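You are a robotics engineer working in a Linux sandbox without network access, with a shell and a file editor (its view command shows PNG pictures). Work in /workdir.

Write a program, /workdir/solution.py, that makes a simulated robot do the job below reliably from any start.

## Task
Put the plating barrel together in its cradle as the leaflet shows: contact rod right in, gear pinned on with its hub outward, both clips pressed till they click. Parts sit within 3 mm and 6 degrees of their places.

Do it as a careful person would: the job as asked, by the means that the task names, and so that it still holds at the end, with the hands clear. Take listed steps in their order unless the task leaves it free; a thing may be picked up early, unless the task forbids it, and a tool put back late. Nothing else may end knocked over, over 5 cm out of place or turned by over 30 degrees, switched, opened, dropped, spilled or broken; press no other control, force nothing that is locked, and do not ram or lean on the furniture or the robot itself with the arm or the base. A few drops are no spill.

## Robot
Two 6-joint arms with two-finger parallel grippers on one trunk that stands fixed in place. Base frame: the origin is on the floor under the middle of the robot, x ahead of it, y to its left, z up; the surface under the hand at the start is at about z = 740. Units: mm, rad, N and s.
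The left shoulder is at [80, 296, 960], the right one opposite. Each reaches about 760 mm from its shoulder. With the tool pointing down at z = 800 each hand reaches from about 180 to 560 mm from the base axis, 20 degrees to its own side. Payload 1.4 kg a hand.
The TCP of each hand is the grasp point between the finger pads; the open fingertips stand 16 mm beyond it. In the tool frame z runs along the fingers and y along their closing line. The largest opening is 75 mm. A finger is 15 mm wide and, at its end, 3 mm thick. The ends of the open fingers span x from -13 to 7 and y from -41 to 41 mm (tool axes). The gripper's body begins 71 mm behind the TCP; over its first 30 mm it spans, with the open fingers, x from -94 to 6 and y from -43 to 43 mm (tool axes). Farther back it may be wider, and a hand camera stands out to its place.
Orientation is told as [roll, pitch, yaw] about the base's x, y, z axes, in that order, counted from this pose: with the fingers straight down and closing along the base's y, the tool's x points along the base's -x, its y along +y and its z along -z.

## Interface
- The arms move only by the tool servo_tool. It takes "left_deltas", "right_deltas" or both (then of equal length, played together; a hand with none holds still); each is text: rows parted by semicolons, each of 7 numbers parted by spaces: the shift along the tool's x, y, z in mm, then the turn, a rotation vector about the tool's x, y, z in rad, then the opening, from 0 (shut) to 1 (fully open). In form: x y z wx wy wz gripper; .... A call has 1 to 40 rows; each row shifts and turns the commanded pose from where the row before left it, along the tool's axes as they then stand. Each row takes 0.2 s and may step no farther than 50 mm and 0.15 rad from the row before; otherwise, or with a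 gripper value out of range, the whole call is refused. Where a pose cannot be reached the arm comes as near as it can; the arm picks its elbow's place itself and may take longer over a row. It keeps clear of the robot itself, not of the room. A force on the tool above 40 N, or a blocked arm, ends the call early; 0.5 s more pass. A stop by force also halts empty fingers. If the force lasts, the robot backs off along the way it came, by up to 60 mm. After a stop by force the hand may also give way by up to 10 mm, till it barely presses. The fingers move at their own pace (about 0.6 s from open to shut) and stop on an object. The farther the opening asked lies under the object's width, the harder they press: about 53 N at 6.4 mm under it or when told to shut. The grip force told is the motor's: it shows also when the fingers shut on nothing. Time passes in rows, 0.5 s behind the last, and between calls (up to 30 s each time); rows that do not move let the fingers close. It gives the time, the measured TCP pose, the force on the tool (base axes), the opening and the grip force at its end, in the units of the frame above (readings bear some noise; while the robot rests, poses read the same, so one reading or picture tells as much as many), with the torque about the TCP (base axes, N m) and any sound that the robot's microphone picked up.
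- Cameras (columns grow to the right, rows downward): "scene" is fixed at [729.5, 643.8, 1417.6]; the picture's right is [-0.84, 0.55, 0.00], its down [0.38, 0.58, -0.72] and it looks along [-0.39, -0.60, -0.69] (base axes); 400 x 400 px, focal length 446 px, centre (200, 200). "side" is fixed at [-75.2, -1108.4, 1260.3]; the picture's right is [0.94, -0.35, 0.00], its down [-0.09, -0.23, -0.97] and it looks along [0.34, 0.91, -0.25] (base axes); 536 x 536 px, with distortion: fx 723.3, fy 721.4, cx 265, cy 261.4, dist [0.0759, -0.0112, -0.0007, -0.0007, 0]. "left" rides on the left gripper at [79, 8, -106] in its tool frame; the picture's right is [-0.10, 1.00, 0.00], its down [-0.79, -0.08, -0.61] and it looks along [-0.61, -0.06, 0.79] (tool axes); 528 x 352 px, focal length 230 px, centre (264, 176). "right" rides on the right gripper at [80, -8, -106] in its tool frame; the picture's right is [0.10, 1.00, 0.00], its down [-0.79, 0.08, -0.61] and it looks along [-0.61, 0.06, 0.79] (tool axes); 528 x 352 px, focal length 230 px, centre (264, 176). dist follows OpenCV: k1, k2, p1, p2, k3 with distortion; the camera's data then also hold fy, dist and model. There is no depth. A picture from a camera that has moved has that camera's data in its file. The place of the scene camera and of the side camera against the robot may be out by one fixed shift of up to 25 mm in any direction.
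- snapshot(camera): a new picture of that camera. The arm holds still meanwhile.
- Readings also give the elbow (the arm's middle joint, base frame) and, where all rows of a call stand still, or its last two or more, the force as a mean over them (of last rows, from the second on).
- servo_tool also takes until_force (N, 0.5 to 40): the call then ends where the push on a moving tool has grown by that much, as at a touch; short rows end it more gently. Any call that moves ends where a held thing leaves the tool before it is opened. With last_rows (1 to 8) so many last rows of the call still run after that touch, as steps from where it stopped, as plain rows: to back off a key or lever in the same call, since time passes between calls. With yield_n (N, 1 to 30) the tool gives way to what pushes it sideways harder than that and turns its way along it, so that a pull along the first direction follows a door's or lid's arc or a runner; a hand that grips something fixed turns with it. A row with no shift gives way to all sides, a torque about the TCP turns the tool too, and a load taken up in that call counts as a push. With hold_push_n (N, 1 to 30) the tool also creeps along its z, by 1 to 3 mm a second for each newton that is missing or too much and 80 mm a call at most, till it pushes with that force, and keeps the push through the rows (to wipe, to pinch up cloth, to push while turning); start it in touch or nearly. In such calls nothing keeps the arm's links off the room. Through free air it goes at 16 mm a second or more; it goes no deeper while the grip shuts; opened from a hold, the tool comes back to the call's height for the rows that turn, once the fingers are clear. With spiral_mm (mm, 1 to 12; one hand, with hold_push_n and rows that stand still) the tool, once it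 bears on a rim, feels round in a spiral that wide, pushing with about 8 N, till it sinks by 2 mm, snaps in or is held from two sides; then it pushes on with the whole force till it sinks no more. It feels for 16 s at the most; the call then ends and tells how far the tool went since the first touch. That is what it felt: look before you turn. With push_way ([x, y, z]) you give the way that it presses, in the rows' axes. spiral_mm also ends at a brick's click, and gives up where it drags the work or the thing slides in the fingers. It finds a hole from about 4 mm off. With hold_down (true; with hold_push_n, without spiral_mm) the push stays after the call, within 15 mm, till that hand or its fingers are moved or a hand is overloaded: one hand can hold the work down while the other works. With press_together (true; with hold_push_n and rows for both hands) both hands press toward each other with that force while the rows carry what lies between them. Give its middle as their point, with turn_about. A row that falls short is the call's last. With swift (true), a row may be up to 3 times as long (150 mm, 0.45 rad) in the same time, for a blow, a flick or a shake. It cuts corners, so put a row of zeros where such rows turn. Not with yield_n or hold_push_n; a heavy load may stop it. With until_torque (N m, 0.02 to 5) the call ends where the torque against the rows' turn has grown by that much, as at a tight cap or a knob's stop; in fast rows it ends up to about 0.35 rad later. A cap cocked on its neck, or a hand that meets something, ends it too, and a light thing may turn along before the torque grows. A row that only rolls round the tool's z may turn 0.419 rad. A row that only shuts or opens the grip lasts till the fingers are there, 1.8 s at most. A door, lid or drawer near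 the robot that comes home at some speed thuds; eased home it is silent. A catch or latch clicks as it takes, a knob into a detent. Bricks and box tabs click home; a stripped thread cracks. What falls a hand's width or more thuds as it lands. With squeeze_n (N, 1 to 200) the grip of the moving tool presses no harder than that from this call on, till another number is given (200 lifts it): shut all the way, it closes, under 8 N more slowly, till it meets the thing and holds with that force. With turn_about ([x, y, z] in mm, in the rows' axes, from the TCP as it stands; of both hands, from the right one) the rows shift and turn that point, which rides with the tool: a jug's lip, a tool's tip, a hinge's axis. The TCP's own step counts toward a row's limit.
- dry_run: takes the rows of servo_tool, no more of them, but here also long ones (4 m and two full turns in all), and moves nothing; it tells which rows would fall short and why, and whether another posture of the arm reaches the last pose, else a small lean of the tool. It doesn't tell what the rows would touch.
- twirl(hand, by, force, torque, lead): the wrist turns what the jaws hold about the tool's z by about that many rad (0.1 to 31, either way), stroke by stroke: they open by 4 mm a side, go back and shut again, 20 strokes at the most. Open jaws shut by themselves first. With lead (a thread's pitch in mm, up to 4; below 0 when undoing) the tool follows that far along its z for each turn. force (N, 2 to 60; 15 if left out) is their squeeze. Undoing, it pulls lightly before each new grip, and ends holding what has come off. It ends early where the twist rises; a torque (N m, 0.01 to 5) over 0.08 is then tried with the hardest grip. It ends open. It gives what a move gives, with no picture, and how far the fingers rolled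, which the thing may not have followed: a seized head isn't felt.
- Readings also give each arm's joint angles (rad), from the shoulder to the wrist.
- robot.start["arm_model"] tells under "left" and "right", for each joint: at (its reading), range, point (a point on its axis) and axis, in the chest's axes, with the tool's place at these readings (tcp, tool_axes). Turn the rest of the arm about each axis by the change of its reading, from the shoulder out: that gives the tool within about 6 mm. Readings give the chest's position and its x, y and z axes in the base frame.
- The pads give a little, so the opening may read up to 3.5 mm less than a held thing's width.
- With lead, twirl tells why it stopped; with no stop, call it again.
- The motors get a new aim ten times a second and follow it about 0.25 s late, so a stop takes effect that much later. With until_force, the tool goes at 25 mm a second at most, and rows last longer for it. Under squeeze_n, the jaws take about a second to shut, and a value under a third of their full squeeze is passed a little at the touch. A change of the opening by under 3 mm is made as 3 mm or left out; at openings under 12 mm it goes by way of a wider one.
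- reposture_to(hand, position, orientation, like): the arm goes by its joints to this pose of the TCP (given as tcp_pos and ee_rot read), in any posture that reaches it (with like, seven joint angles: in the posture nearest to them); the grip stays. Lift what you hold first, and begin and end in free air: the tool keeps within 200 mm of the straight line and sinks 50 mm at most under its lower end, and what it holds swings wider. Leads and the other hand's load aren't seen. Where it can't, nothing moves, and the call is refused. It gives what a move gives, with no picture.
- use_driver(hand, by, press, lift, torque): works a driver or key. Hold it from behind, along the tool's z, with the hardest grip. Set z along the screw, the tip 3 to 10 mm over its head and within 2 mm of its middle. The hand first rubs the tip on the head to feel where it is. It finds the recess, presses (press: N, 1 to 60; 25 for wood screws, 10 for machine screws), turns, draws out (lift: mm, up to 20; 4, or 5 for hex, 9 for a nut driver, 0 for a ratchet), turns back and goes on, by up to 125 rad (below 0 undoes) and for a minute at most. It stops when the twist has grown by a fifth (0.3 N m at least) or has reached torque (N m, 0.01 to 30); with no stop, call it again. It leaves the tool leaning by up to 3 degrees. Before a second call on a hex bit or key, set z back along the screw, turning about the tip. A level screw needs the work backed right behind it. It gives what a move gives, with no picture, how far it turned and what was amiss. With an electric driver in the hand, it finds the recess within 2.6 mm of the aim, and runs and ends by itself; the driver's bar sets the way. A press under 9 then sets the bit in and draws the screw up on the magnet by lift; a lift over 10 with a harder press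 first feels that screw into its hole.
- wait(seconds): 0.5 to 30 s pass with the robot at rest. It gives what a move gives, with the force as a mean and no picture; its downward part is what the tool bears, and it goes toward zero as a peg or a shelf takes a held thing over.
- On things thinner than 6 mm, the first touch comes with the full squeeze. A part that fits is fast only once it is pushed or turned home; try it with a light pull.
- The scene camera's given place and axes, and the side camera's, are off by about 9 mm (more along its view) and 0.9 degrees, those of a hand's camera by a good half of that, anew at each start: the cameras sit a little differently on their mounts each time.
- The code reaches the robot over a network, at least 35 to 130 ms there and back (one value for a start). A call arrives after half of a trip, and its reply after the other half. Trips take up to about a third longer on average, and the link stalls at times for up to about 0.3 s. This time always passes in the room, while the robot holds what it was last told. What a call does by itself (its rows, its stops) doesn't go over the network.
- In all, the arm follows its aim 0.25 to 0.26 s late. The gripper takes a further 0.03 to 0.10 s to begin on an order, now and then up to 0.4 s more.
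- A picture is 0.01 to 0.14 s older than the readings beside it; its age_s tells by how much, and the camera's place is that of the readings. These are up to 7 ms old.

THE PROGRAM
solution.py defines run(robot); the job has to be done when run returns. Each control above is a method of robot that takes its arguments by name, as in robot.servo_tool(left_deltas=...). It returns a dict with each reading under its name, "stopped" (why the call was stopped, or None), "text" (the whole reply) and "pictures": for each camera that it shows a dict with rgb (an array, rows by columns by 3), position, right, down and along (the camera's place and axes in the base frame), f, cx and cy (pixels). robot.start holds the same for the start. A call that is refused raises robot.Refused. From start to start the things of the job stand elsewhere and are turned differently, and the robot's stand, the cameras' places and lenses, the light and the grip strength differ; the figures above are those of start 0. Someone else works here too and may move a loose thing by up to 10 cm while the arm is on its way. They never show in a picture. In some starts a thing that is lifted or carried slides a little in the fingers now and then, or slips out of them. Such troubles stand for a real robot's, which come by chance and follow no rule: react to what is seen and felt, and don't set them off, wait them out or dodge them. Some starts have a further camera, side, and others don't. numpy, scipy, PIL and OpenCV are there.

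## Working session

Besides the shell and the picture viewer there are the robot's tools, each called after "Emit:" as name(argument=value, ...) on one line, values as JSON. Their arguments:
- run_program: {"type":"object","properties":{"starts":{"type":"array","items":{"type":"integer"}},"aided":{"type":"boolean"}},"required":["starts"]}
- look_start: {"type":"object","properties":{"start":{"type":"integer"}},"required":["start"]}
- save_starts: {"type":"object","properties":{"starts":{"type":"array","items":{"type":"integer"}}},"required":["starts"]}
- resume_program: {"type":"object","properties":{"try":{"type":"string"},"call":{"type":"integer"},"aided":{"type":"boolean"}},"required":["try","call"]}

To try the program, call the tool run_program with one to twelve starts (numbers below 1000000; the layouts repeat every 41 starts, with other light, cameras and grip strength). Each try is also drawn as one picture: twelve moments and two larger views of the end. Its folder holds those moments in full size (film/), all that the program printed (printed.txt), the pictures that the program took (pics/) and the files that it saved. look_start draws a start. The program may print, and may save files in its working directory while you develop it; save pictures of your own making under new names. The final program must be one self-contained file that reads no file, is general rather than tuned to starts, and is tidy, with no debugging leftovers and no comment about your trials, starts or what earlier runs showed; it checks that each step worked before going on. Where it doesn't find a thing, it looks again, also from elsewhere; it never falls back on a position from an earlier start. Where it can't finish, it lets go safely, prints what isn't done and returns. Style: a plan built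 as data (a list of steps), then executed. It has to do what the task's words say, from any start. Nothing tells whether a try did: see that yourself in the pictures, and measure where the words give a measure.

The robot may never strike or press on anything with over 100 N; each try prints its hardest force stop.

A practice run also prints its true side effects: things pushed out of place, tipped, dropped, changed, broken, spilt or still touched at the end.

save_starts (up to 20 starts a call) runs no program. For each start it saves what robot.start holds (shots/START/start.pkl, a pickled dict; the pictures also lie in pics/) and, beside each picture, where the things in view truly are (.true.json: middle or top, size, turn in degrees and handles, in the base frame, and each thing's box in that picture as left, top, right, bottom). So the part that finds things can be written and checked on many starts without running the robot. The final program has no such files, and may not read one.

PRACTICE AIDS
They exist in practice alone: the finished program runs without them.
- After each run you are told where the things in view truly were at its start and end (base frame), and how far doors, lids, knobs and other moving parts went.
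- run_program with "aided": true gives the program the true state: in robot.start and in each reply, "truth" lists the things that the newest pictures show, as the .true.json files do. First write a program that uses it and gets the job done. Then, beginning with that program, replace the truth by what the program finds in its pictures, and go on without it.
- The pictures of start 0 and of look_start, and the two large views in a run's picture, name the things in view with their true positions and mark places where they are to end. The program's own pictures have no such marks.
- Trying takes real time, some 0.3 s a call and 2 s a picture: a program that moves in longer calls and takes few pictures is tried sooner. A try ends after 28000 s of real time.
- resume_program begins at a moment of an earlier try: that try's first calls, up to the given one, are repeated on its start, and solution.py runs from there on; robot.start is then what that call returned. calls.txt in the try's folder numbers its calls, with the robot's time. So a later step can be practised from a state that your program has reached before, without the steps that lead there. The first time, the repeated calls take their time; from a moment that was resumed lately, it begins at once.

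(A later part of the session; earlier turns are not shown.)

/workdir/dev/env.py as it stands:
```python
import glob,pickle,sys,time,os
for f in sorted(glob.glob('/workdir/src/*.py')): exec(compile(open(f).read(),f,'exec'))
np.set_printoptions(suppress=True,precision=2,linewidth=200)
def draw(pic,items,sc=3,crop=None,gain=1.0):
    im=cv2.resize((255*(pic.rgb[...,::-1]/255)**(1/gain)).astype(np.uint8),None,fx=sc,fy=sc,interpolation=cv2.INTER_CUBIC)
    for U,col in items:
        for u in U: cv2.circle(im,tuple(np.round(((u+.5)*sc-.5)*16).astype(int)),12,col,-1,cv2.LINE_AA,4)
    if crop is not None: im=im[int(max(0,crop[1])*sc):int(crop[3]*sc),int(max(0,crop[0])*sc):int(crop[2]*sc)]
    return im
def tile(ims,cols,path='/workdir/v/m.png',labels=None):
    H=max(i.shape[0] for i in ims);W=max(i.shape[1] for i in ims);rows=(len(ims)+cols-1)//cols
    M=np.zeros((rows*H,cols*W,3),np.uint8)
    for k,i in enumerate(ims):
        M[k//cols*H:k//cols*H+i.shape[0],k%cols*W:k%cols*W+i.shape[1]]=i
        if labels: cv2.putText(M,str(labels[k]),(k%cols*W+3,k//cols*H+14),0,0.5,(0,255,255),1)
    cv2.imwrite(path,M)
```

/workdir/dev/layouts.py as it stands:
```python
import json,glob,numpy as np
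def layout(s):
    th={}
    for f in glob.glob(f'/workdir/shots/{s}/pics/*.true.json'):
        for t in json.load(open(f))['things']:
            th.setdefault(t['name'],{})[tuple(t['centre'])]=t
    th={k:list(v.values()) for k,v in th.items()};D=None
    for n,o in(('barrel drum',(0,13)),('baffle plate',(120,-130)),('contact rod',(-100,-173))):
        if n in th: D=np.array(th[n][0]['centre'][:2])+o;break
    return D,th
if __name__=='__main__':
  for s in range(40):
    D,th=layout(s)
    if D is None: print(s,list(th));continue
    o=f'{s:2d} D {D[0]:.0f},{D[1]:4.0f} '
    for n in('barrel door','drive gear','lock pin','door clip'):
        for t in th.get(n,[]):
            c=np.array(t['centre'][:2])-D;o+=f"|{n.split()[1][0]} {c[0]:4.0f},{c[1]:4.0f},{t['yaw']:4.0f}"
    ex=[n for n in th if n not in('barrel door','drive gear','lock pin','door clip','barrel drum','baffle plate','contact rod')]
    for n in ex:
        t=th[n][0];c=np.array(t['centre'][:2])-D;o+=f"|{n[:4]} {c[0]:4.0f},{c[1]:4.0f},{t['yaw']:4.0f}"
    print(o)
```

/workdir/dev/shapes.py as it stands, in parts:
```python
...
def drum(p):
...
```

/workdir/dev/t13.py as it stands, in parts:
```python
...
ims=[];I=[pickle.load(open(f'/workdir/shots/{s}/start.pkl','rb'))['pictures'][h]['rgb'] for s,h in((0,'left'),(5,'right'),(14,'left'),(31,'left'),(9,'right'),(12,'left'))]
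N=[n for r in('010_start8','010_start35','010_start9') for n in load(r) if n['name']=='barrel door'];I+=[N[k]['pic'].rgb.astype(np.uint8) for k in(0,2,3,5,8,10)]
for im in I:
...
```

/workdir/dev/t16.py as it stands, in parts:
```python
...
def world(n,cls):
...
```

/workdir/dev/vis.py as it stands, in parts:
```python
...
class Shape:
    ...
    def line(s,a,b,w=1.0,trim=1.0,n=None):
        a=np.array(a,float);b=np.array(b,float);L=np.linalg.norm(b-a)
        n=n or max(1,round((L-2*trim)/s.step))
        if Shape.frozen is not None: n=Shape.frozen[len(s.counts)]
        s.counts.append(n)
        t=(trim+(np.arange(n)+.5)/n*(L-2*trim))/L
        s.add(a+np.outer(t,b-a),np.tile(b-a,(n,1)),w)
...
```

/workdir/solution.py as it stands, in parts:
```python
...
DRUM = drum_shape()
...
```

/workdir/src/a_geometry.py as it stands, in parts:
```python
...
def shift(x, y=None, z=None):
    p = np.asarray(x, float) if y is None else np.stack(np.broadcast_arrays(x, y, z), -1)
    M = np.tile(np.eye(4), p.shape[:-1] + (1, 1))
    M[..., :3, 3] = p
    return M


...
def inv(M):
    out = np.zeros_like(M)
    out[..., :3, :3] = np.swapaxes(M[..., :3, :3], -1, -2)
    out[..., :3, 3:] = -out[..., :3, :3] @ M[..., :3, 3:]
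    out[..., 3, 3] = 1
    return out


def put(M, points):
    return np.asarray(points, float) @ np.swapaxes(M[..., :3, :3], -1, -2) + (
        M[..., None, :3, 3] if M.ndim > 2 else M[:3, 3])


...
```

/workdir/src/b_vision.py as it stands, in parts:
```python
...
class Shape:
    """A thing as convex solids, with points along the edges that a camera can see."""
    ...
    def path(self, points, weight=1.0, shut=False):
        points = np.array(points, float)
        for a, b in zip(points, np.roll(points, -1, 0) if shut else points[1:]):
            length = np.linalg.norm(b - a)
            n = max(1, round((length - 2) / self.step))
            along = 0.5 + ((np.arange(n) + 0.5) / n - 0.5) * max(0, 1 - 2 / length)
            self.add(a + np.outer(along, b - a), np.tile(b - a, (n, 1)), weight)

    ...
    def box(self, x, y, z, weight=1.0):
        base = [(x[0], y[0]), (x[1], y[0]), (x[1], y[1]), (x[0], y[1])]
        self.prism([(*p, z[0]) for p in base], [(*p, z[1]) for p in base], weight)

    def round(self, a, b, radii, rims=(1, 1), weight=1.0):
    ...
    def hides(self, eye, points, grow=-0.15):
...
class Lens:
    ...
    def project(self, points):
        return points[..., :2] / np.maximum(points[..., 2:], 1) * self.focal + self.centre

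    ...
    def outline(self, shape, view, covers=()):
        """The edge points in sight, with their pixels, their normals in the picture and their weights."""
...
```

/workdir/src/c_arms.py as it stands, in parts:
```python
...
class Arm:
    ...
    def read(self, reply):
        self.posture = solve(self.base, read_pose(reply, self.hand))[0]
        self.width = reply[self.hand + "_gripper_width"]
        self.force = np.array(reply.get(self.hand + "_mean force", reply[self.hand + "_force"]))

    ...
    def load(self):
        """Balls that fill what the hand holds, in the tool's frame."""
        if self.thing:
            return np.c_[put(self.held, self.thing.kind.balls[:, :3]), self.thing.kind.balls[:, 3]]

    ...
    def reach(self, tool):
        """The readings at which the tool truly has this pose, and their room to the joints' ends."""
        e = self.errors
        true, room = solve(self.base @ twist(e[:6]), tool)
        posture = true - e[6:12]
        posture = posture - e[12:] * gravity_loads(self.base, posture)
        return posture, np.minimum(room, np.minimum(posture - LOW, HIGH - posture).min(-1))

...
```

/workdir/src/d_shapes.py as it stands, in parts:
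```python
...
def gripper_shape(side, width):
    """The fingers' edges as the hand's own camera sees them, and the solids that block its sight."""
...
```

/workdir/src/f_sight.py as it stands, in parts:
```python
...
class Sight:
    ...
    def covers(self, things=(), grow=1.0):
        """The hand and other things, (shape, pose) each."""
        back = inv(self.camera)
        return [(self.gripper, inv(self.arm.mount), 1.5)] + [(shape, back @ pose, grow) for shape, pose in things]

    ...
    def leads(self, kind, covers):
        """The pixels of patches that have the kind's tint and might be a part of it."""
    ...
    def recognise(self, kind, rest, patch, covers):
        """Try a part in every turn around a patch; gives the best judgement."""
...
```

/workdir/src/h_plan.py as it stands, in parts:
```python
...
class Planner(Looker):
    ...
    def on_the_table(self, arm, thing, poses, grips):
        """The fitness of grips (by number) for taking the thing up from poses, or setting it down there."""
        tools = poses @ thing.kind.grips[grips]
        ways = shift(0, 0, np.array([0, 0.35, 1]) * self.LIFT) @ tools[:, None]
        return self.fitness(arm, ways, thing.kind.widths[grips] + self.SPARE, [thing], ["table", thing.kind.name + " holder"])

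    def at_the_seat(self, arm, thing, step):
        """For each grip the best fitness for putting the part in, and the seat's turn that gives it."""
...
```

View /workdir/start0/pics/000_scene.png

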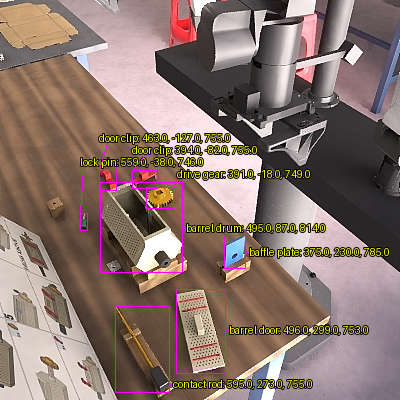

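```bash
cd /workdir && python dev/layouts.py; (python dev/t16.py 'range(0,40,2)' > /tmp/a.txt & python dev/t16.py 'range(1,40,2)' > /tmp/b.txt; wait; sort -n /tmp/a.txt /tmp/b.txt)
```

```text
 0 D 495, 100 |d    1, 199,-110|g -104,-118,  91|p   64,-138, 153|c -101,-182, -83|c  -32,-227, 180
 1 D 495, 100 |d -140, -44,  89|g -128,-192, 155|p   82,-133, -29|c  -25,-170, 131|c   52,-311,-159
 2 D 445,   0 |d -151, -33,  99|g -150,-168,  33|p  -64,-192,  85|c    2,-178,-149|c    5,-304, -67
 3 D 445, 100 |d  -33, 218, 158|g -133,-106,-126|p   22,-285, -62|c   11,-231,  59|c  -61,-200,-141|barr  255,  31, -93
 4 D 445, -50 |d -131,   4, -88|g  -74,-199,  -5|p  192,-264,-154|c   19,-222,-180|c -100,-295, 177
 5 D 395,  50 |d  109, -55,-102|g -103,-252,  -4|p  192,-241,-155|c  -19,-188,  28|c   48,-191, 161|barr  276,  36, -92
 6 D 395, 100 |d -137, -17, 110|g -156,-196, -86|p  105, -23,  26|c  -35,-170, -22|c  -98,-192,-178|barr  276, -77, -88
 7 D 445,   0 |d -123, -34, -74|g -105,-214,-165|p   81,-155, -10|c    0,-187, -93|c  -91,-301,   2
 8 D 445,  50 |d   -4, 197, -52|g -112, -82, -11|p   75,-111,-168|c -154,-173,  12|c  -19,-286, -84
 9 D 545,   0 |d -130, -75, 148|g  -18,-185,-105|p  126,-115, -11|c   71,-182,  16|c  -41,-295, 174
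10 D 545, 100 |d -118,  14, -73|g -129,-145, -67|p   94, -99, -96|c  -24,-163,-110|c    9,-316, -25
11 D 445,   0 |d -127,  41,-164|g -127,-134,-138|p   86,-123,  87|c  -60,-227,-154|c   60,-244,-102
12 D 395,   0 |d  -90, 235, 180|g -118,-283,-117|p   94, -85,-129|c -110, -90,  22|c  -38,-179,  67
13 D 545, 100 |d -124,  -3, -78|g -102,-215, -30|p   36,-338,  98|c   25,-203,  95|c  -27,-305, -34
14 D 495, -50 |d   11, 201,  75|g  -50,-132,  95|p  103, -79, 179|c -107,-212, -70|c  -38,-269, -56
15 D 495,  50 |d   -4, 189, 111|g -110,-131, 114|p  154,-278,-109|c   10,-235, -63|c    9,-286,-107
16 D 395,   0 |d -132,   1, -70|g -138,-137, -32|p  126,-260, -29|c   92, -95, -58|c  -55,-175, -16
17 D 495,   0 |d -139,  13, -93|g  -48,-148,  74|p  165,-269,  47|c   34,-174,-162|c  -47,-305, -50
18 D 395,   0 |d -137,  11,-122|g  -88,-234,-156|p   89,-320,-109|c  -52,-160,-121|c    3,-279, -21
19 D 495,   0 |d  116, -57,  77|g -131, -42,  96|p   49,-177,-167|c  -79,-168,  72|c -136,-226,-174
20 D 595,  50 |d -100,  14,  96|g -128,-128, -78|p   42,-115, -69|c  -26,-163, -94|c -107,-264,-178
21 D 395, 100 |d -122,  10, -53|g  -88,-189, -91|p  -60,-334,  76|c    3,-240,  98|c    0,-176, 123|barr  260,  -4, -91
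22 D 445, 150 |d -115,   3,-111|g  -98,-249,  67|p  102, -86,-126|c  -37,-167,  48|c   36,-190, -86|barr  261, -25, -91
23 D 395,  50 |d -137,  26,-129|g -143,-143, 106|p  -69,-176, -80|c  108,-104,  -2|c   12,-206, 146
24 D 495,   0 |d -119,  12,  83|g -129,-280,  80|p   86,-148,-177|c  -41,-177,   9|c  -38,-310,  -4
25 D 545,   0 |d -130,   3, -72|g -114,-176,  58|p   89, -87, 177|c  -10,-217,-148|c  -26,-288, 140
26 D 495,  50 |d  -74, 209, 179|g -104,-136,-134|p   91,-112, 135|c   31,-217, -36|c  -73,-298,-177
27 D 395, 150 |d -127,  41,-172|g -144,-131,   6|p   98,  -3, 176|c   51,-156, -76|c -121,-190, -90|barr  236, -30, -91
28 D 495, 100 |d -118, -47, 101|g -128,-186, -75|p  255,-242,-143|c    1,-204,-116|c  -38,-295, -69
29 D 495,   0 |d -137,  23,-103|g -142,-200, -97|p   48,-345, -40|c   12,-203,-146|c  -11,-292, 178
30 D 395, 150 |d -138,  12,  75|g -126,-283, -56|p   17,-207, -12|c  -49,-187, -99|c   36,-289, -24|barr  275, -55, -90
31 D 445, -50 |d -149,  14,  66|g  -73,-162,-173|p  128,-127,-104|c   76,-217,  53|c  -35,-261, 123
32 D 495,  50 |d -124,   5,-112|g -131,-203, -12|p   85,-290, -41|c    9,-198,-115|c -127,-293, -60
33 D 495,   0 |d  -70, 250, 169|g -121,-122,  11|p  109, -74, 144|c  -72,-215,-109|c  -92,-306,   1
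34 D 495,   0 |d -132, -22, -80|g -135,-187,  52|p   12,-314, 111|c    9,-238, -28|c  -49,-209,-163
35 D 445,   0 |d -152,  27, -85|g -138,-205, 152|p   98, -46, 122|c  -40,-195,-139|c   41,-255, -94
36 D 545, 100 |d   -7,-356, -11|g -106, -98, -58|p   46,-272,   2|c    1,-166, 155|c -137,-198, 169
37 D 545,   0 |d -115, -32, 100|g -104,-243, -40|p  -12,-188,  86|c -129,-158,-127|c    7,-269,  76
38 D 445,   0 |d  -94, 201, 162|g -155,-246, 149|p  103,-124,-174|c   28,-172, -87|c  -43,-240,-144
39 D 445,  50 |d   -4, 198,-137|g -124,-105, -20|p   33,-281,-163|c   97,-144,  97|c  117,-265, 111
 0 495, 100 |b L 30 1.1 |FAIL |g R 42 0.8 |p R 30 1.0 |d L 12 1.6 |c L 18 1.6 |c L 36 1.1 13s
 1 495, 100 |b L 30 1.1 |FAIL |g R 42 0.8 |p R 30 1.4> |p R 36 1.7 |d L 12 1.8 |c R 36 0.8 |c R 18 2.2> |c L 12 1.8 26s
 2 445,   0 |b L 30 1.4 |c L 30 2.3 |g R 42 1.5 |p R 36 1.7 |d R 18 1.9 |c R 18 1.6 |c R 24 1.4 17s
 3 445, 100 |b L 12 1.7 |c L 18 2.0 |g R-30 -1.0 |p R 30 1.2> |p R 36 1.0 |d L 12 2.1 |c R 30 1.4 |c L 12 1.8 24s
 4 445, -50 |b R 24 1.5 |c L 30 2.3 |g R 42 1.7 |FAIL |d R 12 2.0 |c R 12 2.1 |c R 18 1.8 15s
 5 395,  50 |b L 18 1.8 |c L 30 2.2 |g R 42 1.4 |p R 36 1.1> |p R 36 1.6 |d R 18 1.8 |c R 18 1.8 |c R 24 1.6 23s
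 6 395, 100 |b L 12 1.9 |c L 18 2.0 |g R-30 0.2 |p L  6 -0.1> |p L 30 2.0> |p R 30 1.7 |d L  6 2.1 |c L 12 1.9 |c L 12 1.8 37s
 7 445,   0 |b R 24 1.4 |c L 30 2.3 |g R 42 1.3 |p R 24 1.3> |p R 36 1.7 |d R 18 1.9 |c R 12 1.9 |c R 24 1.4 21s
 8 445,  50 |b L 18 1.5 |c L 30 2.2 |g R 42 1.1 |p R 36 1.7 |d L 18 1.8 |c L 18 1.5 |c R 36 1.1 16s
 9 545,   0 |b R 60 0.5 |FAIL |g R 42 1.7 |FAIL |d R 36 0.7 |c R 48 0.4 |c R 42 0.4 10s
10 545, 100 |b L-48 0.6 |FAIL |g R 42 1.4 |FAIL |d L 24 1.2 |c L 30 0.9 |c R 18 1.7> |c L 18 1.4 16s
11 445,   0 |b R 24 1.4 |c L 30 2.3 |g R 42 1.7 |FAIL |d L 18 1.8 |c R 12 2.0 |c R 24 1.5 16s
12 395,   0 |b L 18 1.7 |c L 30 2.3 |g R 42 1.7 |FAIL |d L  6 1.9 |c R 12 1.7 |c R 18 1.8 20s
13 545, 100 |b L-48 0.6 |FAIL |g R 42 1.3 |p R 36 0.8 |d L 24 1.2 |c R 30 1.3> |c L 30 1.1 |c R 12 1.7> |c L 18 1.4 21s
14 495, -50 |b R 30 1.0 |FAIL |g R 42 1.3 |FAIL |d L 42 0.9 |c R 12 1.7 |c R 30 1.2 11s
15 495,  50 |b L 30 1.0 |FAIL |g R 42 1.5 |FAIL |d L 24 1.6 |c R 24 1.1 |c R 48 0.4 13s
16 395,   0 |b L 18 1.7 |c L 30 2.3 |g R 42 1.2 |p R 30 1.7> |p R 30 1.7 |d L 12 2.1 |c R  6 1.4 |c R 18 1.8 26s
17 495,   0 |b R 42 0.8 |FAIL |g R 42 1.7 |FAIL |d R 30 1.3 |c R 24 1.5 |c R 36 0.8 14s
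18 395,   0 |b L 18 1.7 |c L 30 2.3 |g R 42 1.6 |p R 30 1.7> |p R 36 1.7 |d R  6 1.6 |c R 18 1.7 |c R 18 1.8 22s
19 495,   0 |b R 42 0.8 |FAIL |g R 42 1.8 |p R 30 1.6 |d R 42 0.0 |c R 24 1.5 |c L 36 0.8 14s
20 595,  50 |FAIL |FAIL |g R 42 1.7 |FAIL |d L 36 0.5 |c R 48 0.1 |c R 12 1.0> |c L 36 0.9 16s
21 395, 100 |b L 12 1.9 |c L 18 2.0 |FAIL |p R 18 1.5> |p R 36 1.7 |d L 12 2.0 |c R 18 1.8 |c L -0 1.6 29s
22 445, 150 |b L  6 1.8 |c L 18 2.2 |g R-30 0.4 |FAIL |d L  6 2.1 |c L 18 1.7 |c L 24 1.3 18s
23 395,  50 |b L 18 1.8 |c L 30 2.2 |g R 42 1.4 |p L 30 2.1> |p R 36 1.7 |d L 24 1.6 |c R 12 1.7 |c R 24 1.6 26s
24 495,   0 |b R 42 0.8 |FAIL |g R 42 1.7 |FAIL |d R 30 1.3 |c R 24 1.5 |c R 36 0.8 14s
25 545,   0 |b R 60 0.5 |FAIL |g R 42 1.7 |FAIL |d R 36 0.7 |c R 30 1.0 |c R 42 0.4 11s
26 495,  50 |b L 36 1.0 |FAIL |g R 42 1.5 |p R 30 1.5> |p R 36 1.7 |d L 24 1.6 |c R 36 1.1 |c R 48 0.4 18s
27 395, 150 |b L  6 2.0 |c L 18 2.2 |g L 36 0.4> |g R-30 0.3 |p L 30 1.7> |p R 30 1.7 |d L  6 1.7 |c L 12 1.6 |c L 12 2.1 30s
28 495, 100 |b L 30 1.1 |FAIL |g R-18 -0.6 |FAIL |d L 12 1.8 |c L 30 1.0 |c L 42 0.6 12s
29 495,   0 |b R 42 0.8 |FAIL |g R 42 1.7 |p R 30 2.1> |p R 36 1.7 |d R 30 1.2 |c R 24 1.5 |c R 36 0.8 18s
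30 395, 150 |b L  6 2.0 |c L 18 2.2 |g R-24 -0.2 |p R 30 2.1> |p R 30 1.7 |d L  6 2.1 |c L 12 1.7 |c L 30 1.4 25s
31 445, -50 |b R 24 1.5 |c L 30 2.3 |g R 42 1.7 |FAIL |d R 12 2.0 |c R 12 2.0 |c R 18 1.8 13s
32 495,  50 |b L 36 1.0 |FAIL |g R 42 1.5 |p R 30 2.0> |p R 36 1.7 |d L 24 1.6 |c R 36 1.1 |c L 36 1.0 16s
33 495,   0 |b R 42 0.8 |FAIL |g R 42 1.7 |p R 36 1.0 |d L 30 1.3 |c R 24 1.5 |c R 36 0.8 12s
34 495,   0 |b R 42 0.8 |FAIL |g R 42 1.7 |p R 36 1.7 |d R 30 1.3 |c R 24 1.5 |c R 36 0.8 11s
35 445,   0 |b R 24 1.4 |c L 30 2.3 |g R 42 1.7 |FAIL |d L 18 1.9 |c R 12 2.0 |c R 24 1.5 17s
36 545, 100 |b L-48 0.6 |FAIL |g R 42 1.4 |FAIL |d R 18 1.5> |d L 24 1.2 |c R 42 0.3 |c L 18 1.4 13s
37 545,   0 |b R 60 0.5 |FAIL |g R 42 1.7 |p R 30 1.0 |d L 36 0.7 |c R 30 1.1 |c R 42 0.5 9s
38 445,   0 |b R 24 1.4 |c L 30 2.3 |g R 42 1.6 |p R 36 1.7 |d L 18 1.8 |c R 18 1.7 |c R 24 1.5 14s
39 445,  50 |b L 18 1.5 |c L 30 2.2 |g R 42 1.5 |p R 30 1.5 |d L 12 2.0 |c R 24 1.5 |c R 36 1.1 6s
```

```bash
cd /workdir && cat shots/0/pics/000_scene.true.json | head -c 3000; echo; python - <<'E'
import pickle
s=pickle.load(open('shots/0/start.pkl','rb'))
print(s['arm_model']['left'])
E
ls v | head -50
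```

```text
{"time_s": 0.0, "things": [{"name": "baffle plate", "centre": [375.0, 230.0, 785.0], "size": [81.0, 41.0, 4.0], "yaw": -90.0, "tilt": 90, "foot_top_z": [745.0, 826.0], "box": [224, 235, 245, 268]}, {"name": "contact rod", "centre": [595.0, 273.0, 755.0], "size": [18.0, 18.0, 167.0], "yaw": 90.0, "tilt": 90, "foot_top_z": [746.0, 764.0], "box": [115, 306, 169, 392]}, {"name": "drive gear", "centre": [391.0, -18.0, 749.0], "size": [57.0, 57.0, 18.0], "yaw": 91.0, "tilt": 0, "foot_top_z": [740.0, 758.0], "box": [146, 187, 173, 208]}, {"name": "lock pin", "centre": [559.0, -38.0, 746.0], "size": [13.0, 13.0, 42.0], "yaw": 153.0, "tilt": 90, "foot_top_z": [740.0, 753.0], "box": [80, 213, 87, 230]}, {"name": "barrel door", "centre": [496.0, 299.0, 753.0], "size": [146.0, 50.0, 26.0], "yaw": -110.0, "tilt": 0, "foot_top_z": [740.0, 766.0], "box": [176, 289, 225, 373]}, {"name": "door clip", "centre": [394.0, -82.0, 755.0], "size": [14.0, 58.0, 31.0], "yaw": -83.0, "tilt": 0, "foot_top_z": [740.0, 771.0], "box": [132, 170, 157, 188]}, {"name": "door clip", "centre": [463.0, -127.0, 755.0], "size": [14.0, 58.0, 31.0], "yaw": 180.0, "tilt": 0, "foot_top_z": [740.0, 771.0], "box": [99, 169, 116, 190]}, {"name": "barrel drum", "centre": [495.0, 87.0, 814.0], "size": [216.0, 92.0, 92.0], "yaw": -90.0, "tilt": 0, "foot_top_z": [768.0, 860.0], "box": [100, 182, 182, 272]}]}
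{'at': [0.18343, 0.10891, 0.0, 1.54846, 1.47899, 1.5776, 0.17523], 'range': [[-2.58309, 3.01942], [-1.53589, 2.05949], [0.0, 0.0], [0.03491, 3.05433], [-1.53589, 1.53589], [0.03491, 3.10669], [-2.05949, 2.05949]], 'point': [[60.0, 300.0, -40.9], [79.7, 296.3, 0.0], [79.7, 296.3, 0.0], [107.9, 291.1, 262.4], [353.0, 245.6, 301.0], [392.2, 238.4, 227.2], [353.6, 245.8, 191.7]], 'axis': [[0.0, 0.0, -1.0], [0.1824, 0.9832, 0.0], [0.0, 0.0, 0.0], [0.1824, 0.9832, 0.0], [0.1824, 0.9832, 0.0], [0.9832, -0.1824, 0.0052], [-0.0064, -0.0057, 1.0]], 'slides': [False, False, False, False, False, False, False], 'tcp': [310.4, 246.9, 60.5], 'tool_axes': [[-0.9999, 0.0082, -0.0063], [0.0082, 1.0, 0.0057], [0.0064, 0.0057, -1.0]]}
a.png
b.png
baffle.png
c.png
clip.png
d.png
door.png
gear.png
m.png
m1.png
pin.png
rod.png
```

```bash
cd /workdir && cat dev/cu.py dev/t15.py dev/mont.py; ls runs/010_start8 runs/010_start8/pics | head -60
```

```text
exec(open('/workdir/dev/env.py').read())
def load(run):
    L=pickle.load(open(f'/workdir/runs/{run}/log.pkl','rb'));out=[]
    for n in L['notes']:
        n=dict(n);n['pic']=Picture(L['log'][n['n']-1][2]['pictures'][n['hand']]);n['run']=run;T=n['truth']
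        n['off']=n['drum'][:3,3]-(np.array(T['barrel drum'][0]['centre'])+[0,13,-6])
        n['c']=np.array(T[n['name']][0]['centre'])+n['off'] if n['name'] in T else n['drum'][:3,3]+([0,85,0] if n['name']=='bush' else[0,-105,0])
        out.append(n)
    return out
if __name__=='__main__':
    N=[n for r in('010_start8','010_start35') for n in load(r) if n['name']==sys.argv[1]];R=int(sys.argv[2]);ims=[]
    for n in N:
        u=n['pic'].project(put(inv(n['camera']),n['c'][None]))[0]
        ims.append(draw(n['pic'],[],sc=int(sys.argv[3]),crop=(u[0]-R,u[1]-R,u[0]+R,u[1]+R),gain=1.2))
    tile(ims,4)
exec(open('/workdir/dev/cu.py').read().split("if __name__")[0])
NAMES={'baffle plate':BAFFLE,'contact rod':ROD,'drive gear':GEAR,'lock pin':PIN,'barrel door':DOOR,'door clip':CLIP}
class A: pass
class S(Sight):
    camera=None
    def __init__(s,n,arm): s.arm=arm;s.picture=n['pic'];s.camera=n['camera'];s.gripper=gripper_shape(1 if n['hand']=='left' else -1,75)
res=[];t0=time.time()
for run in sys.argv[1:]:
    N=load(run);arms={}
    for h in HANDS:
        a=arms[h]=A();C=[]
        for n in N:
            if n['hand']==h:
                a.mount=n['mount'];s=S(n,a);P=put(n['drum'],np.c_[tuple(combos((-15,0,15),np.arange(-55,56,10),(0,20)))]);P=P[s.shows(P,s.covers())];u=s.picture.project(put(inv(s.camera),P))
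                ok=s.picture.at(s.picture.rgb,u).max(1)<245;C.append(s.picture.at(s.picture.chroma,u)[ok])
        a.cast=np.median(np.vstack(C),0);print(h,a.cast)
    for n in N[::2]:
        s=S(n,arms[n['hand']]);cov=s.covers([(DRUM,n['drum']),(LEAFLET,shift(n['drum'][0,3]+150,n['drum'][1,3],740))],2)
        for name,k in NAMES.items():
            T=[np.array(t['centre'])+n['off'] for t in n['truth'][name]];got=[]
            for px in s.leads(k,cov):
                for ri,rest in enumerate(k.rests):
                    sc,pose=s.recognise(k,rest,px,cov)
                    if pose is None: continue
                    m=put(pose,k.middle);d=[np.linalg.norm(m-t) for t in T];i=int(np.argmin(d));dy=(np.degrees(np.arctan2(*pose[[1,0],2 if k is PIN else 0]))-n['truth'][name][i]['yaw']+45)%90-45
                    res.append((k.name,ri,sc,min(d),dy,s.distance(m)))
                    if ri==0 and min(d)<8: got.append(i)
            for i,t in enumerate(T):
                if i not in got and s.shows(t+corners((-15,15),(-15,15),(4,)),cov).all() and s.distance(t)<400: print('missed',run,n['n'],name,round(s.distance(t)))
print(time.time()-t0)
for k in NAMES.values():
    R=[r for r in res if r[0]==k.name];print(k.name)
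    print('  good',' '.join('%.2f(%.0f|%.0f)'%(r[2],r[5]/10,r[4]) for r in sorted(R,key=lambda r:r[2]) if r[1]==0 and r[3]<8))
    print('  rest',' '.join('%.2f'%r[2] for r in sorted(R,key=lambda r:-r[2]) if r[1]>0 and r[3]<20)[:60])
    print('  false',' '.join('%.2f(%.0f,%d)'%(r[2],r[3],r[1]) for r in sorted(R,key=lambda r:-r[2]) if r[3]>=(20 if r[1] else 8))[:130])
import sys,cv2,numpy as np,os
# usage: mont.py scale cols files...
sc=float(sys.argv[1]);cols=int(sys.argv[2]);ims=[]
for f in sys.argv[3:]:
    crop=None
    if '@' in f: f,c=f.split('@');crop=[int(x) for x in c.split(',')]
    im=cv2.imread(f)
    if crop: im=im[crop[1]:crop[3],crop[0]:crop[2]]
    im=cv2.resize(im,None,fx=sc,fy=sc,interpolation=cv2.INTER_CUBIC if sc>1 else cv2.INTER_AREA)
    cv2.putText(im,os.path.basename(f)[:-4],(4,14),0,0.5,(0,255,255),1);ims.append(im)
H=max(i.shape[0] for i in ims);W=max(i.shape[1] for i in ims)
rows=(len(ims)+cols-1)//cols
M=np.zeros((rows*H,cols*W,3),np.uint8)
for k,i in enumerate(ims): M[k//cols*H:k//cols*H+i.shape[0],k%cols*W:k%cols*W+i.shape[1]]=i
cv2.imwrite('/workdir/v/m.png',M)
runs/010_start8:
calls.txt
film
film.png
log.pkl
pics
printed.txt
solution.py

runs/010_start8/pics:
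000_left.json
000_left.png
000_right.json
000_right.png
000_scene.json
000_scene.png
000_side.json
000_side.png
002_left.json
002_left.png
005_left.json
005_left.png
007_left.json
007_left.png
010_left.json
010_left.png
012_left.json
012_left.png
016_left.json
016_left.png
019_left.json
019_left.png
023_right.json
023_right.png
026_right.json
026_right.png
028_right.json
028_right.png
031_right.json
031_right.png
034_right.json
034_right.png
037_right.json
037_right.png
040_right.json
040_right.png
045_left.json
045_left.png
049_left.json
049_left.png
054_left.json
054_left.png
058_left.json
058_left.png
061_left.json
061_left.png
065_left.json
065_left.png
071_left.json
071_left.png
```

View /workdir/v/rod.png

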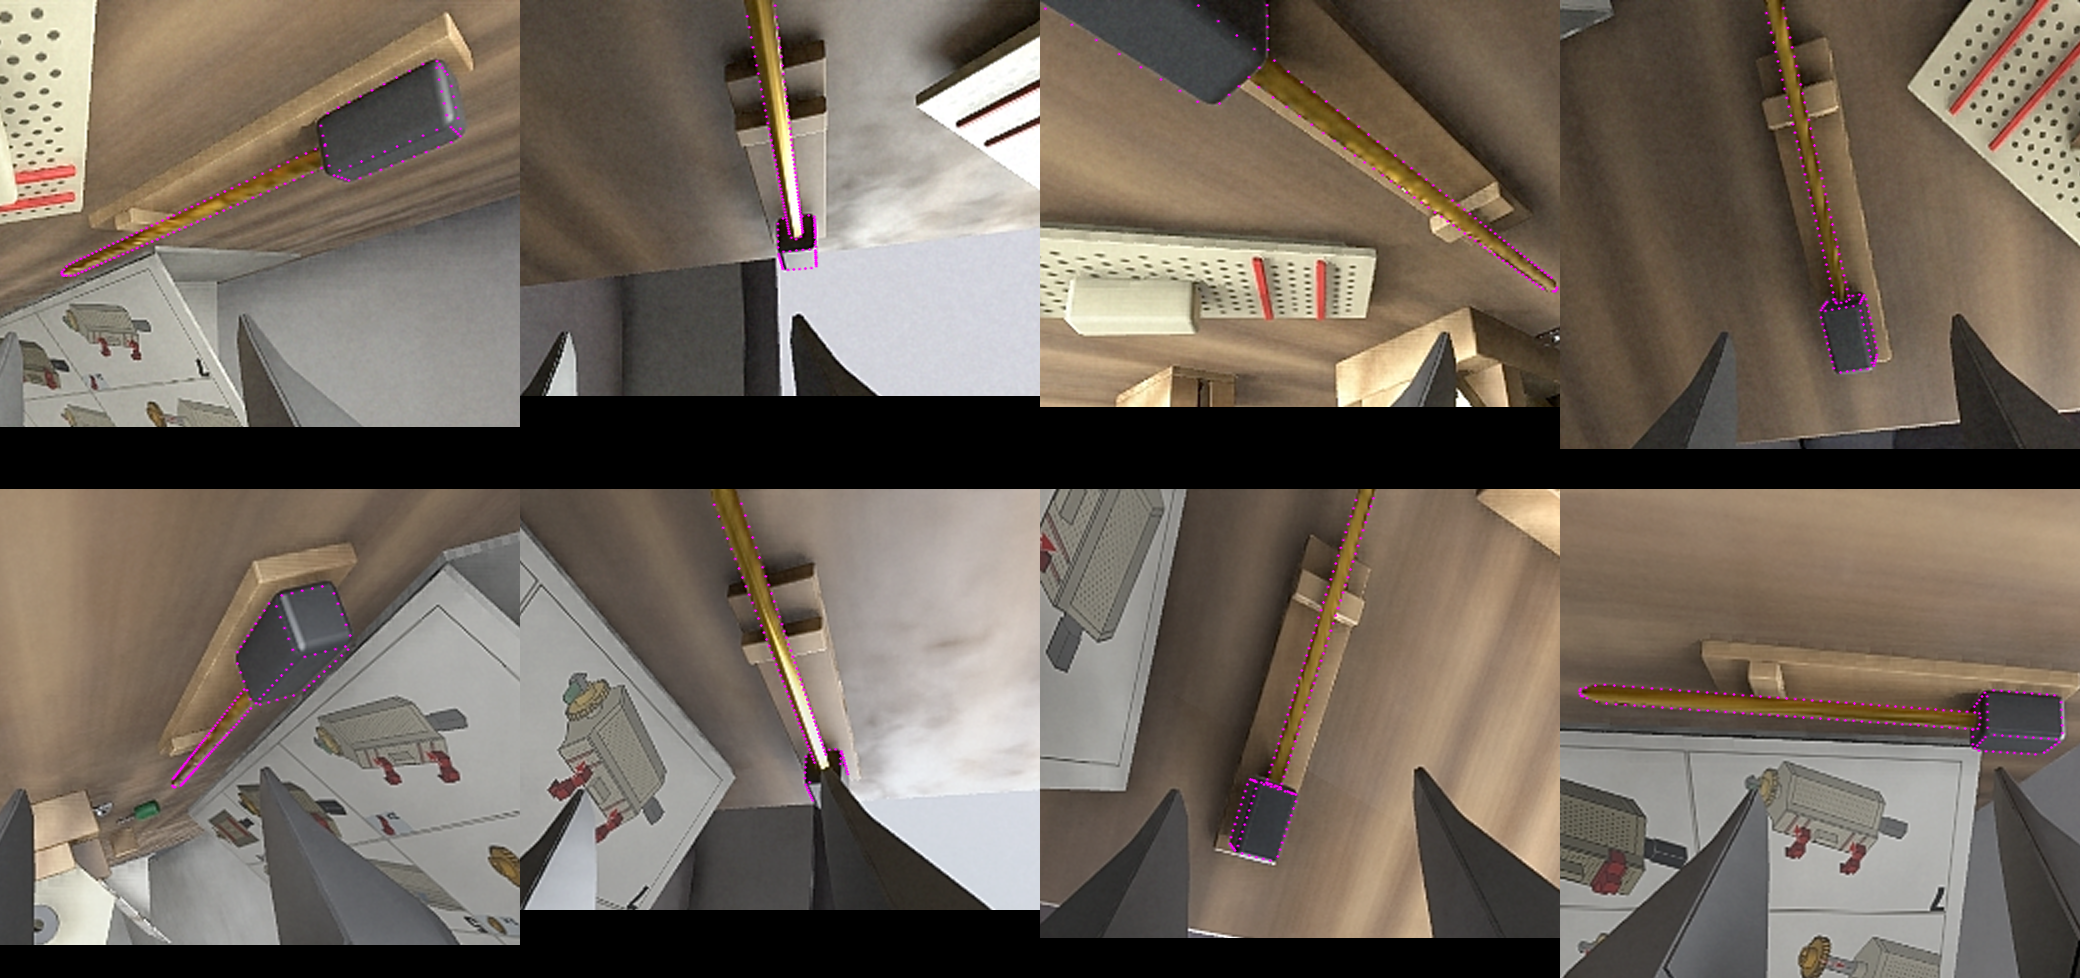

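```bash
cd /workdir && cat > dev/t17.py <<'E'
exec(open('/workdir/dev/cu.py').read().split("if __name__")[0])
class A: cast=np.array([.03,.15])
class S(Sight):
    camera=None
    def __init__(s,n): s.arm=A();s.arm.mount=n['mount'];s.picture=n['pic'];s.camera=n['camera'];s.gripper=gripper_shape(1 if n['hand']=='left' else -1,75)
for run in('010_start8','010_start35','010_start9'):
    for n in load(run):
        if n['name']!='lock pin': continue
        s=S(n);cov=s.covers([(DRUM,n['drum'])],2)
        for px in s.leads(PIN,cov):
            sc,pose=s.recognise(PIN,PIN.rests[0],px,cov)
            if pose is not None and sc>.3: print(run,round(sc,2),put(pose,PIN.middle)-n['c'],np.degrees(np.arctan2(*pose[[1,0],2])),n['truth']['lock pin'][0]['yaw'])
E
python dev/t17.py
cat > dev/t18.py <<'E'
exec(open('/workdir/dev/t16.py').read().split("if __name__")[0])
for n,i in eval(sys.argv[1]):
    P=world(n,Planner)
    for step,thing in list(zip(PLAN,P.things))[:i]: thing.pose=P.drum@step.seat;thing.state='placed'
    step,thing=PLAN[i],P.things[i];k=thing.kind;ev=np.arange(len(k.grips))
    for arm in P.arms.values():
        t=P.on_the_table(arm,thing,thing.pose,ev);p,_=P.at_the_seat(arm,thing,step)
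        r=arm.reach(thing.pose@k.grips)[1]>.07
        lean=np.round(np.degrees(np.arcsin(-(thing.pose@k.grips)[:,2,0])))
        print(n,k.name,arm.hand,thing.middle,len(ev),'reach',np.unique(lean[r]).astype(int),'take',np.unique(lean[t>-9]).astype(int),'place',np.unique(lean[p>-9]).astype(int))
E
python dev/t18.py '[(21,2),(3,2),(12,3),(11,3),(22,3),(35,3)]'
```

```text
010_start8 0.51 [-5.2  19.75  0.33] -77.9085514756502 -168.0
010_start8 0.49 [ 1.16 -0.71 -0.87] 101.88285958744476 -168.0
010_start8 0.54 [ 0.29 -2.88  0.15] 104.7930212005404 -168.0
010_start35 0.54 [-1.71 -0.71 -0.22] 32.058304587240464 122.0
010_start35 0.57 [-1.26 -0.43  0.05] 31.849079175852086 122.0
010_start35 0.57 [-1.61 -0.25 -0.17] 31.887726596660524 122.0
010_start35 0.57 [-0.08 -0.76  0.12] 31.911725064466474 122.0
21 gear left [307. -89. 749.] 864 reach [-48 -42 -36 -30 -24 -18 -12  -6   0   6  12  18  24  30  36  42  48  54  60  66  72  78  84] take [-24 -18 -12  -6   0   6  12  18  24  30  36  42] place [72 78 84]
21 gear right [307. -89. 749.] 864 reach [-48 -42 -36 -30 -24 -18 -12  -6   0   6  12  18  24  30  36  42  48  54  60  66  72  78  84] take [-30 -24 -18 -12  -6   0   6  12  18  24  30  36  42] place [-48 -42 -36  54  60  66  72]
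3 gear left [312.  -6. 749.] 864 reach [-48 -42 -36 -30 -24 -18 -12  -6   0   6  12  18  24  30  36  42  48  54  60  66  72  78  84] take [-30 -24 -18 -12  -6   0   6  12  18  24  30  36  42] place [72 78 84]
3 gear right [312.  -6. 749.] 864 reach [-48 -42 -36 -30 -24 -18 -12  -6   0   6  12  18  24  30  36  42  48  54  60  66  72  78  84] take [-30 -24 -18 -12  -6   0   6  12  18  24  30  36  42] place [-48 -42 -36 -30  48  54  60  66  72  78]
12 pin left [489.  -85.  746.4] 348 reach [24 30 36 42 48 54 60 66 72 78 84] take [] place [-72 -66 -60  54  60  66  72  78]
12 pin right [489.  -85.  746.4] 348 reach [-78 -72 -66 -60 -54 -48 -42 -36 -30 -24 -18 -12  -6   0   6  12  18  24  30  36  42  48  54  60  66  72  78  84] take [] place [-84 -78 -72 -66 -60 -54 -48 -42 -36 -30 -24 -18  24  30  36  42  48  54  60  66  72  78  84]
11 pin left [ 531.  -123.   746.4] 348 reach [42 48 54 60 66 72 78 84] take [] place [-60  54  60  66]
11 pin right [ 531.  -123.   746.4] 348 reach [ 6 12 18 24 30 36 42 48 54 60 66 72 78] take [] place [-84 -78 -72 -66 -60 -54 -48 -42 -36 -30 -24 -18  30  36  42  48  54  60  66  72  78  84]
22 pin left [547.   64.  746.4] 348 reach [18 24 30 36 42 48 54 60 66 72 78] take [] place [-84 -78 -72 -66 -60 -54 -48 -42 -36 -30 -24  24  30  36  42  48  54  60  66  72  78  84]
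22 pin right [547.   64.  746.4] 348 reach [] take [] place [-78 -72 -66 -60 -54 -48 -42 -36 -30 -24 -18  30  36  42  48  54  60  66  72  78  84]
35 pin left [543.  -46.  746.4] 348 reach [78 84] take [] place [-60  54  60  66]
35 pin right [543.  -46.  746.4] 348 reach [12 18 24 30 36 42 48 54 60 66 72 78] take [] place [-84 -78 -72 -66 -60 -54 -48 -42 -36 -30 -24 -18  30  36  42  48  54  60  66  72  78  84]
```

```bash
cd /workdir && cat > dev/t19.py <<'E'
exec(open('/workdir/dev/env.py').read())
sys.path.insert(0,'/workdir/dev');from layouts import layout
ims=[];lab=[]
for n in [0,1,2,4,9,10,12,14,20,25,33,35]:
    s=pickle.load(open(f'/workdir/shots/{n}/start.pkl','rb'));p=s['pictures']['scene'];D,th=layout(n)
    X,Y=np.meshgrid(np.arange(-200,280,1.),np.arange(340,-400,-1.));P=np.dstack([X+D[0],Y+D[1],X*0+750])-p['position']
    z=P@p['along'];u=(P@p['right']/z*p['f']+p['cx']).astype(np.float32);v=(P@p['down']/z*p['f']+p['cy']).astype(np.float32)
    im=cv2.remap(p['rgb'][...,::-1].copy(),u,v,cv2.INTER_CUBIC)
    for x in range(-200,280,100): cv2.line(im,(x+200,0),(x+200,740),(0,255,0),1)
    for y in range(-300,340,100): cv2.line(im,(0,340-y),(480,340-y),(0,255,0),1)
    ims.append(cv2.resize(im,None,fx=.65,fy=.65));lab.append(n)
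tile(ims,6,labels=lab)
E
python dev/t19.py
```

```text
(no output)
```

View /workdir/v/m.png

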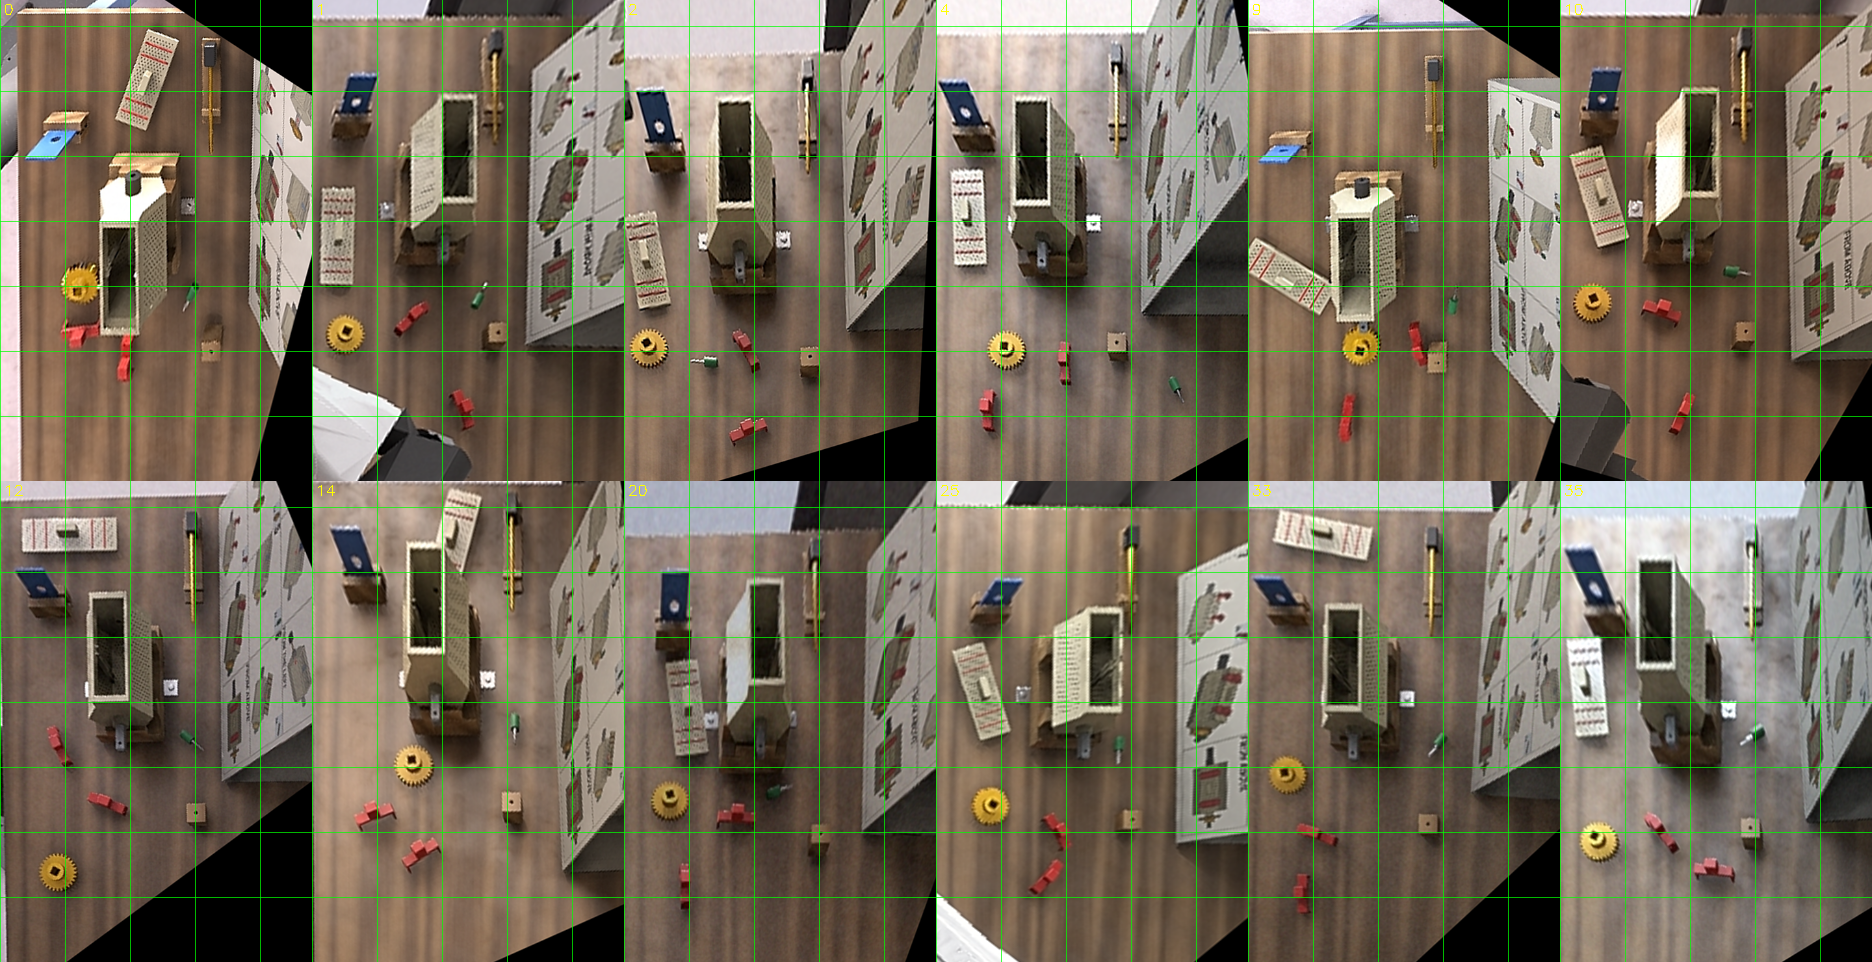

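```bash
cd /workdir && cat > dev/t20.py <<'E'
exec(open('/workdir/dev/cu.py').read().split("if __name__")[0])
def wire(*boxes):
    s=Shape(2.)
    for b in boxes: s.box(*b)
    return s
items={'block':(shift(100,-190,-68),wire(((-12,12),(-12,12),(0,30)))),
 'stand':(shift(-120,130,-68),wire(((-25,25),(3,13),(0,30)),((-25,25),(-13,-3),(0,30)))),
 'board':(shift(100,241.5,-53),wire(((-12,12),(-112,38),(-15,-9)),((-12,12),(-92,-82),(-9,-3)))),
 'bracket':(shift(0,0,-68),wire(((48,72),(-12,12),(0,3)),((-72,-48),(-12,12),(0,3))))}
N=[n for r in('010_start8','010_start35') for n in load(r)];ims=[]
for name,(M,sh) in items.items():
    c=[]
    for n in N:
        V=inv(n['camera'])@n['drum']@M;mid=put(V,sh.points.mean(0) if name!='bracket' else np.array([60.,0,0]));u=n['pic'].project(mid)
        if mid[2]>30 and 60<u[0]<470 and 40<u[1]<230 and not DRUM.hides(put(inv(n['drum']),n['camera'][:3,3]),put(inv(n['drum'])@n['camera'],mid[None]+0))[0]: c.append((np.linalg.norm(mid),n,V,u))
    for d,n,V,u in sorted(c,key=lambda x:x[0])[:4]:
        R=(120 if name=='board' else 45)*230/d;ims.append(draw(n['pic'],[(n['pic'].outline(sh,V)[1],(255,0,255))],sc=190/R,crop=(u[0]-R,u[1]-R,u[0]+R,u[1]+R),gain=1.3))
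tile(ims,4)
E
python dev/t20.py; cp v/m.png v/a.png; python dev/cu.py 'barrel drum' 60 4 2>&1 | tail -1; python - <<'E'
import pickle
L=pickle.load(open('/workdir/runs/010_start8/log.pkl','rb'));print([n['name'] for n in L['notes']])
E
```

```text
ValueError: max() iterable argument is empty
['baffle plate', 'baffle plate', 'baffle plate', 'baffle plate', 'contact rod', 'contact rod', 'contact rod', 'contact rod', 'barrel door', 'barrel door', 'barrel door', 'barrel door', 'bush', 'bush', 'bush', 'bush', 'drive gear', 'drive gear', 'drive gear', 'lock pin', 'lock pin', 'lock pin', 'lock pin', 'door clip', 'door clip', 'door clip', 'door clip', 'shaft', 'shaft', 'shaft', 'shaft']
```

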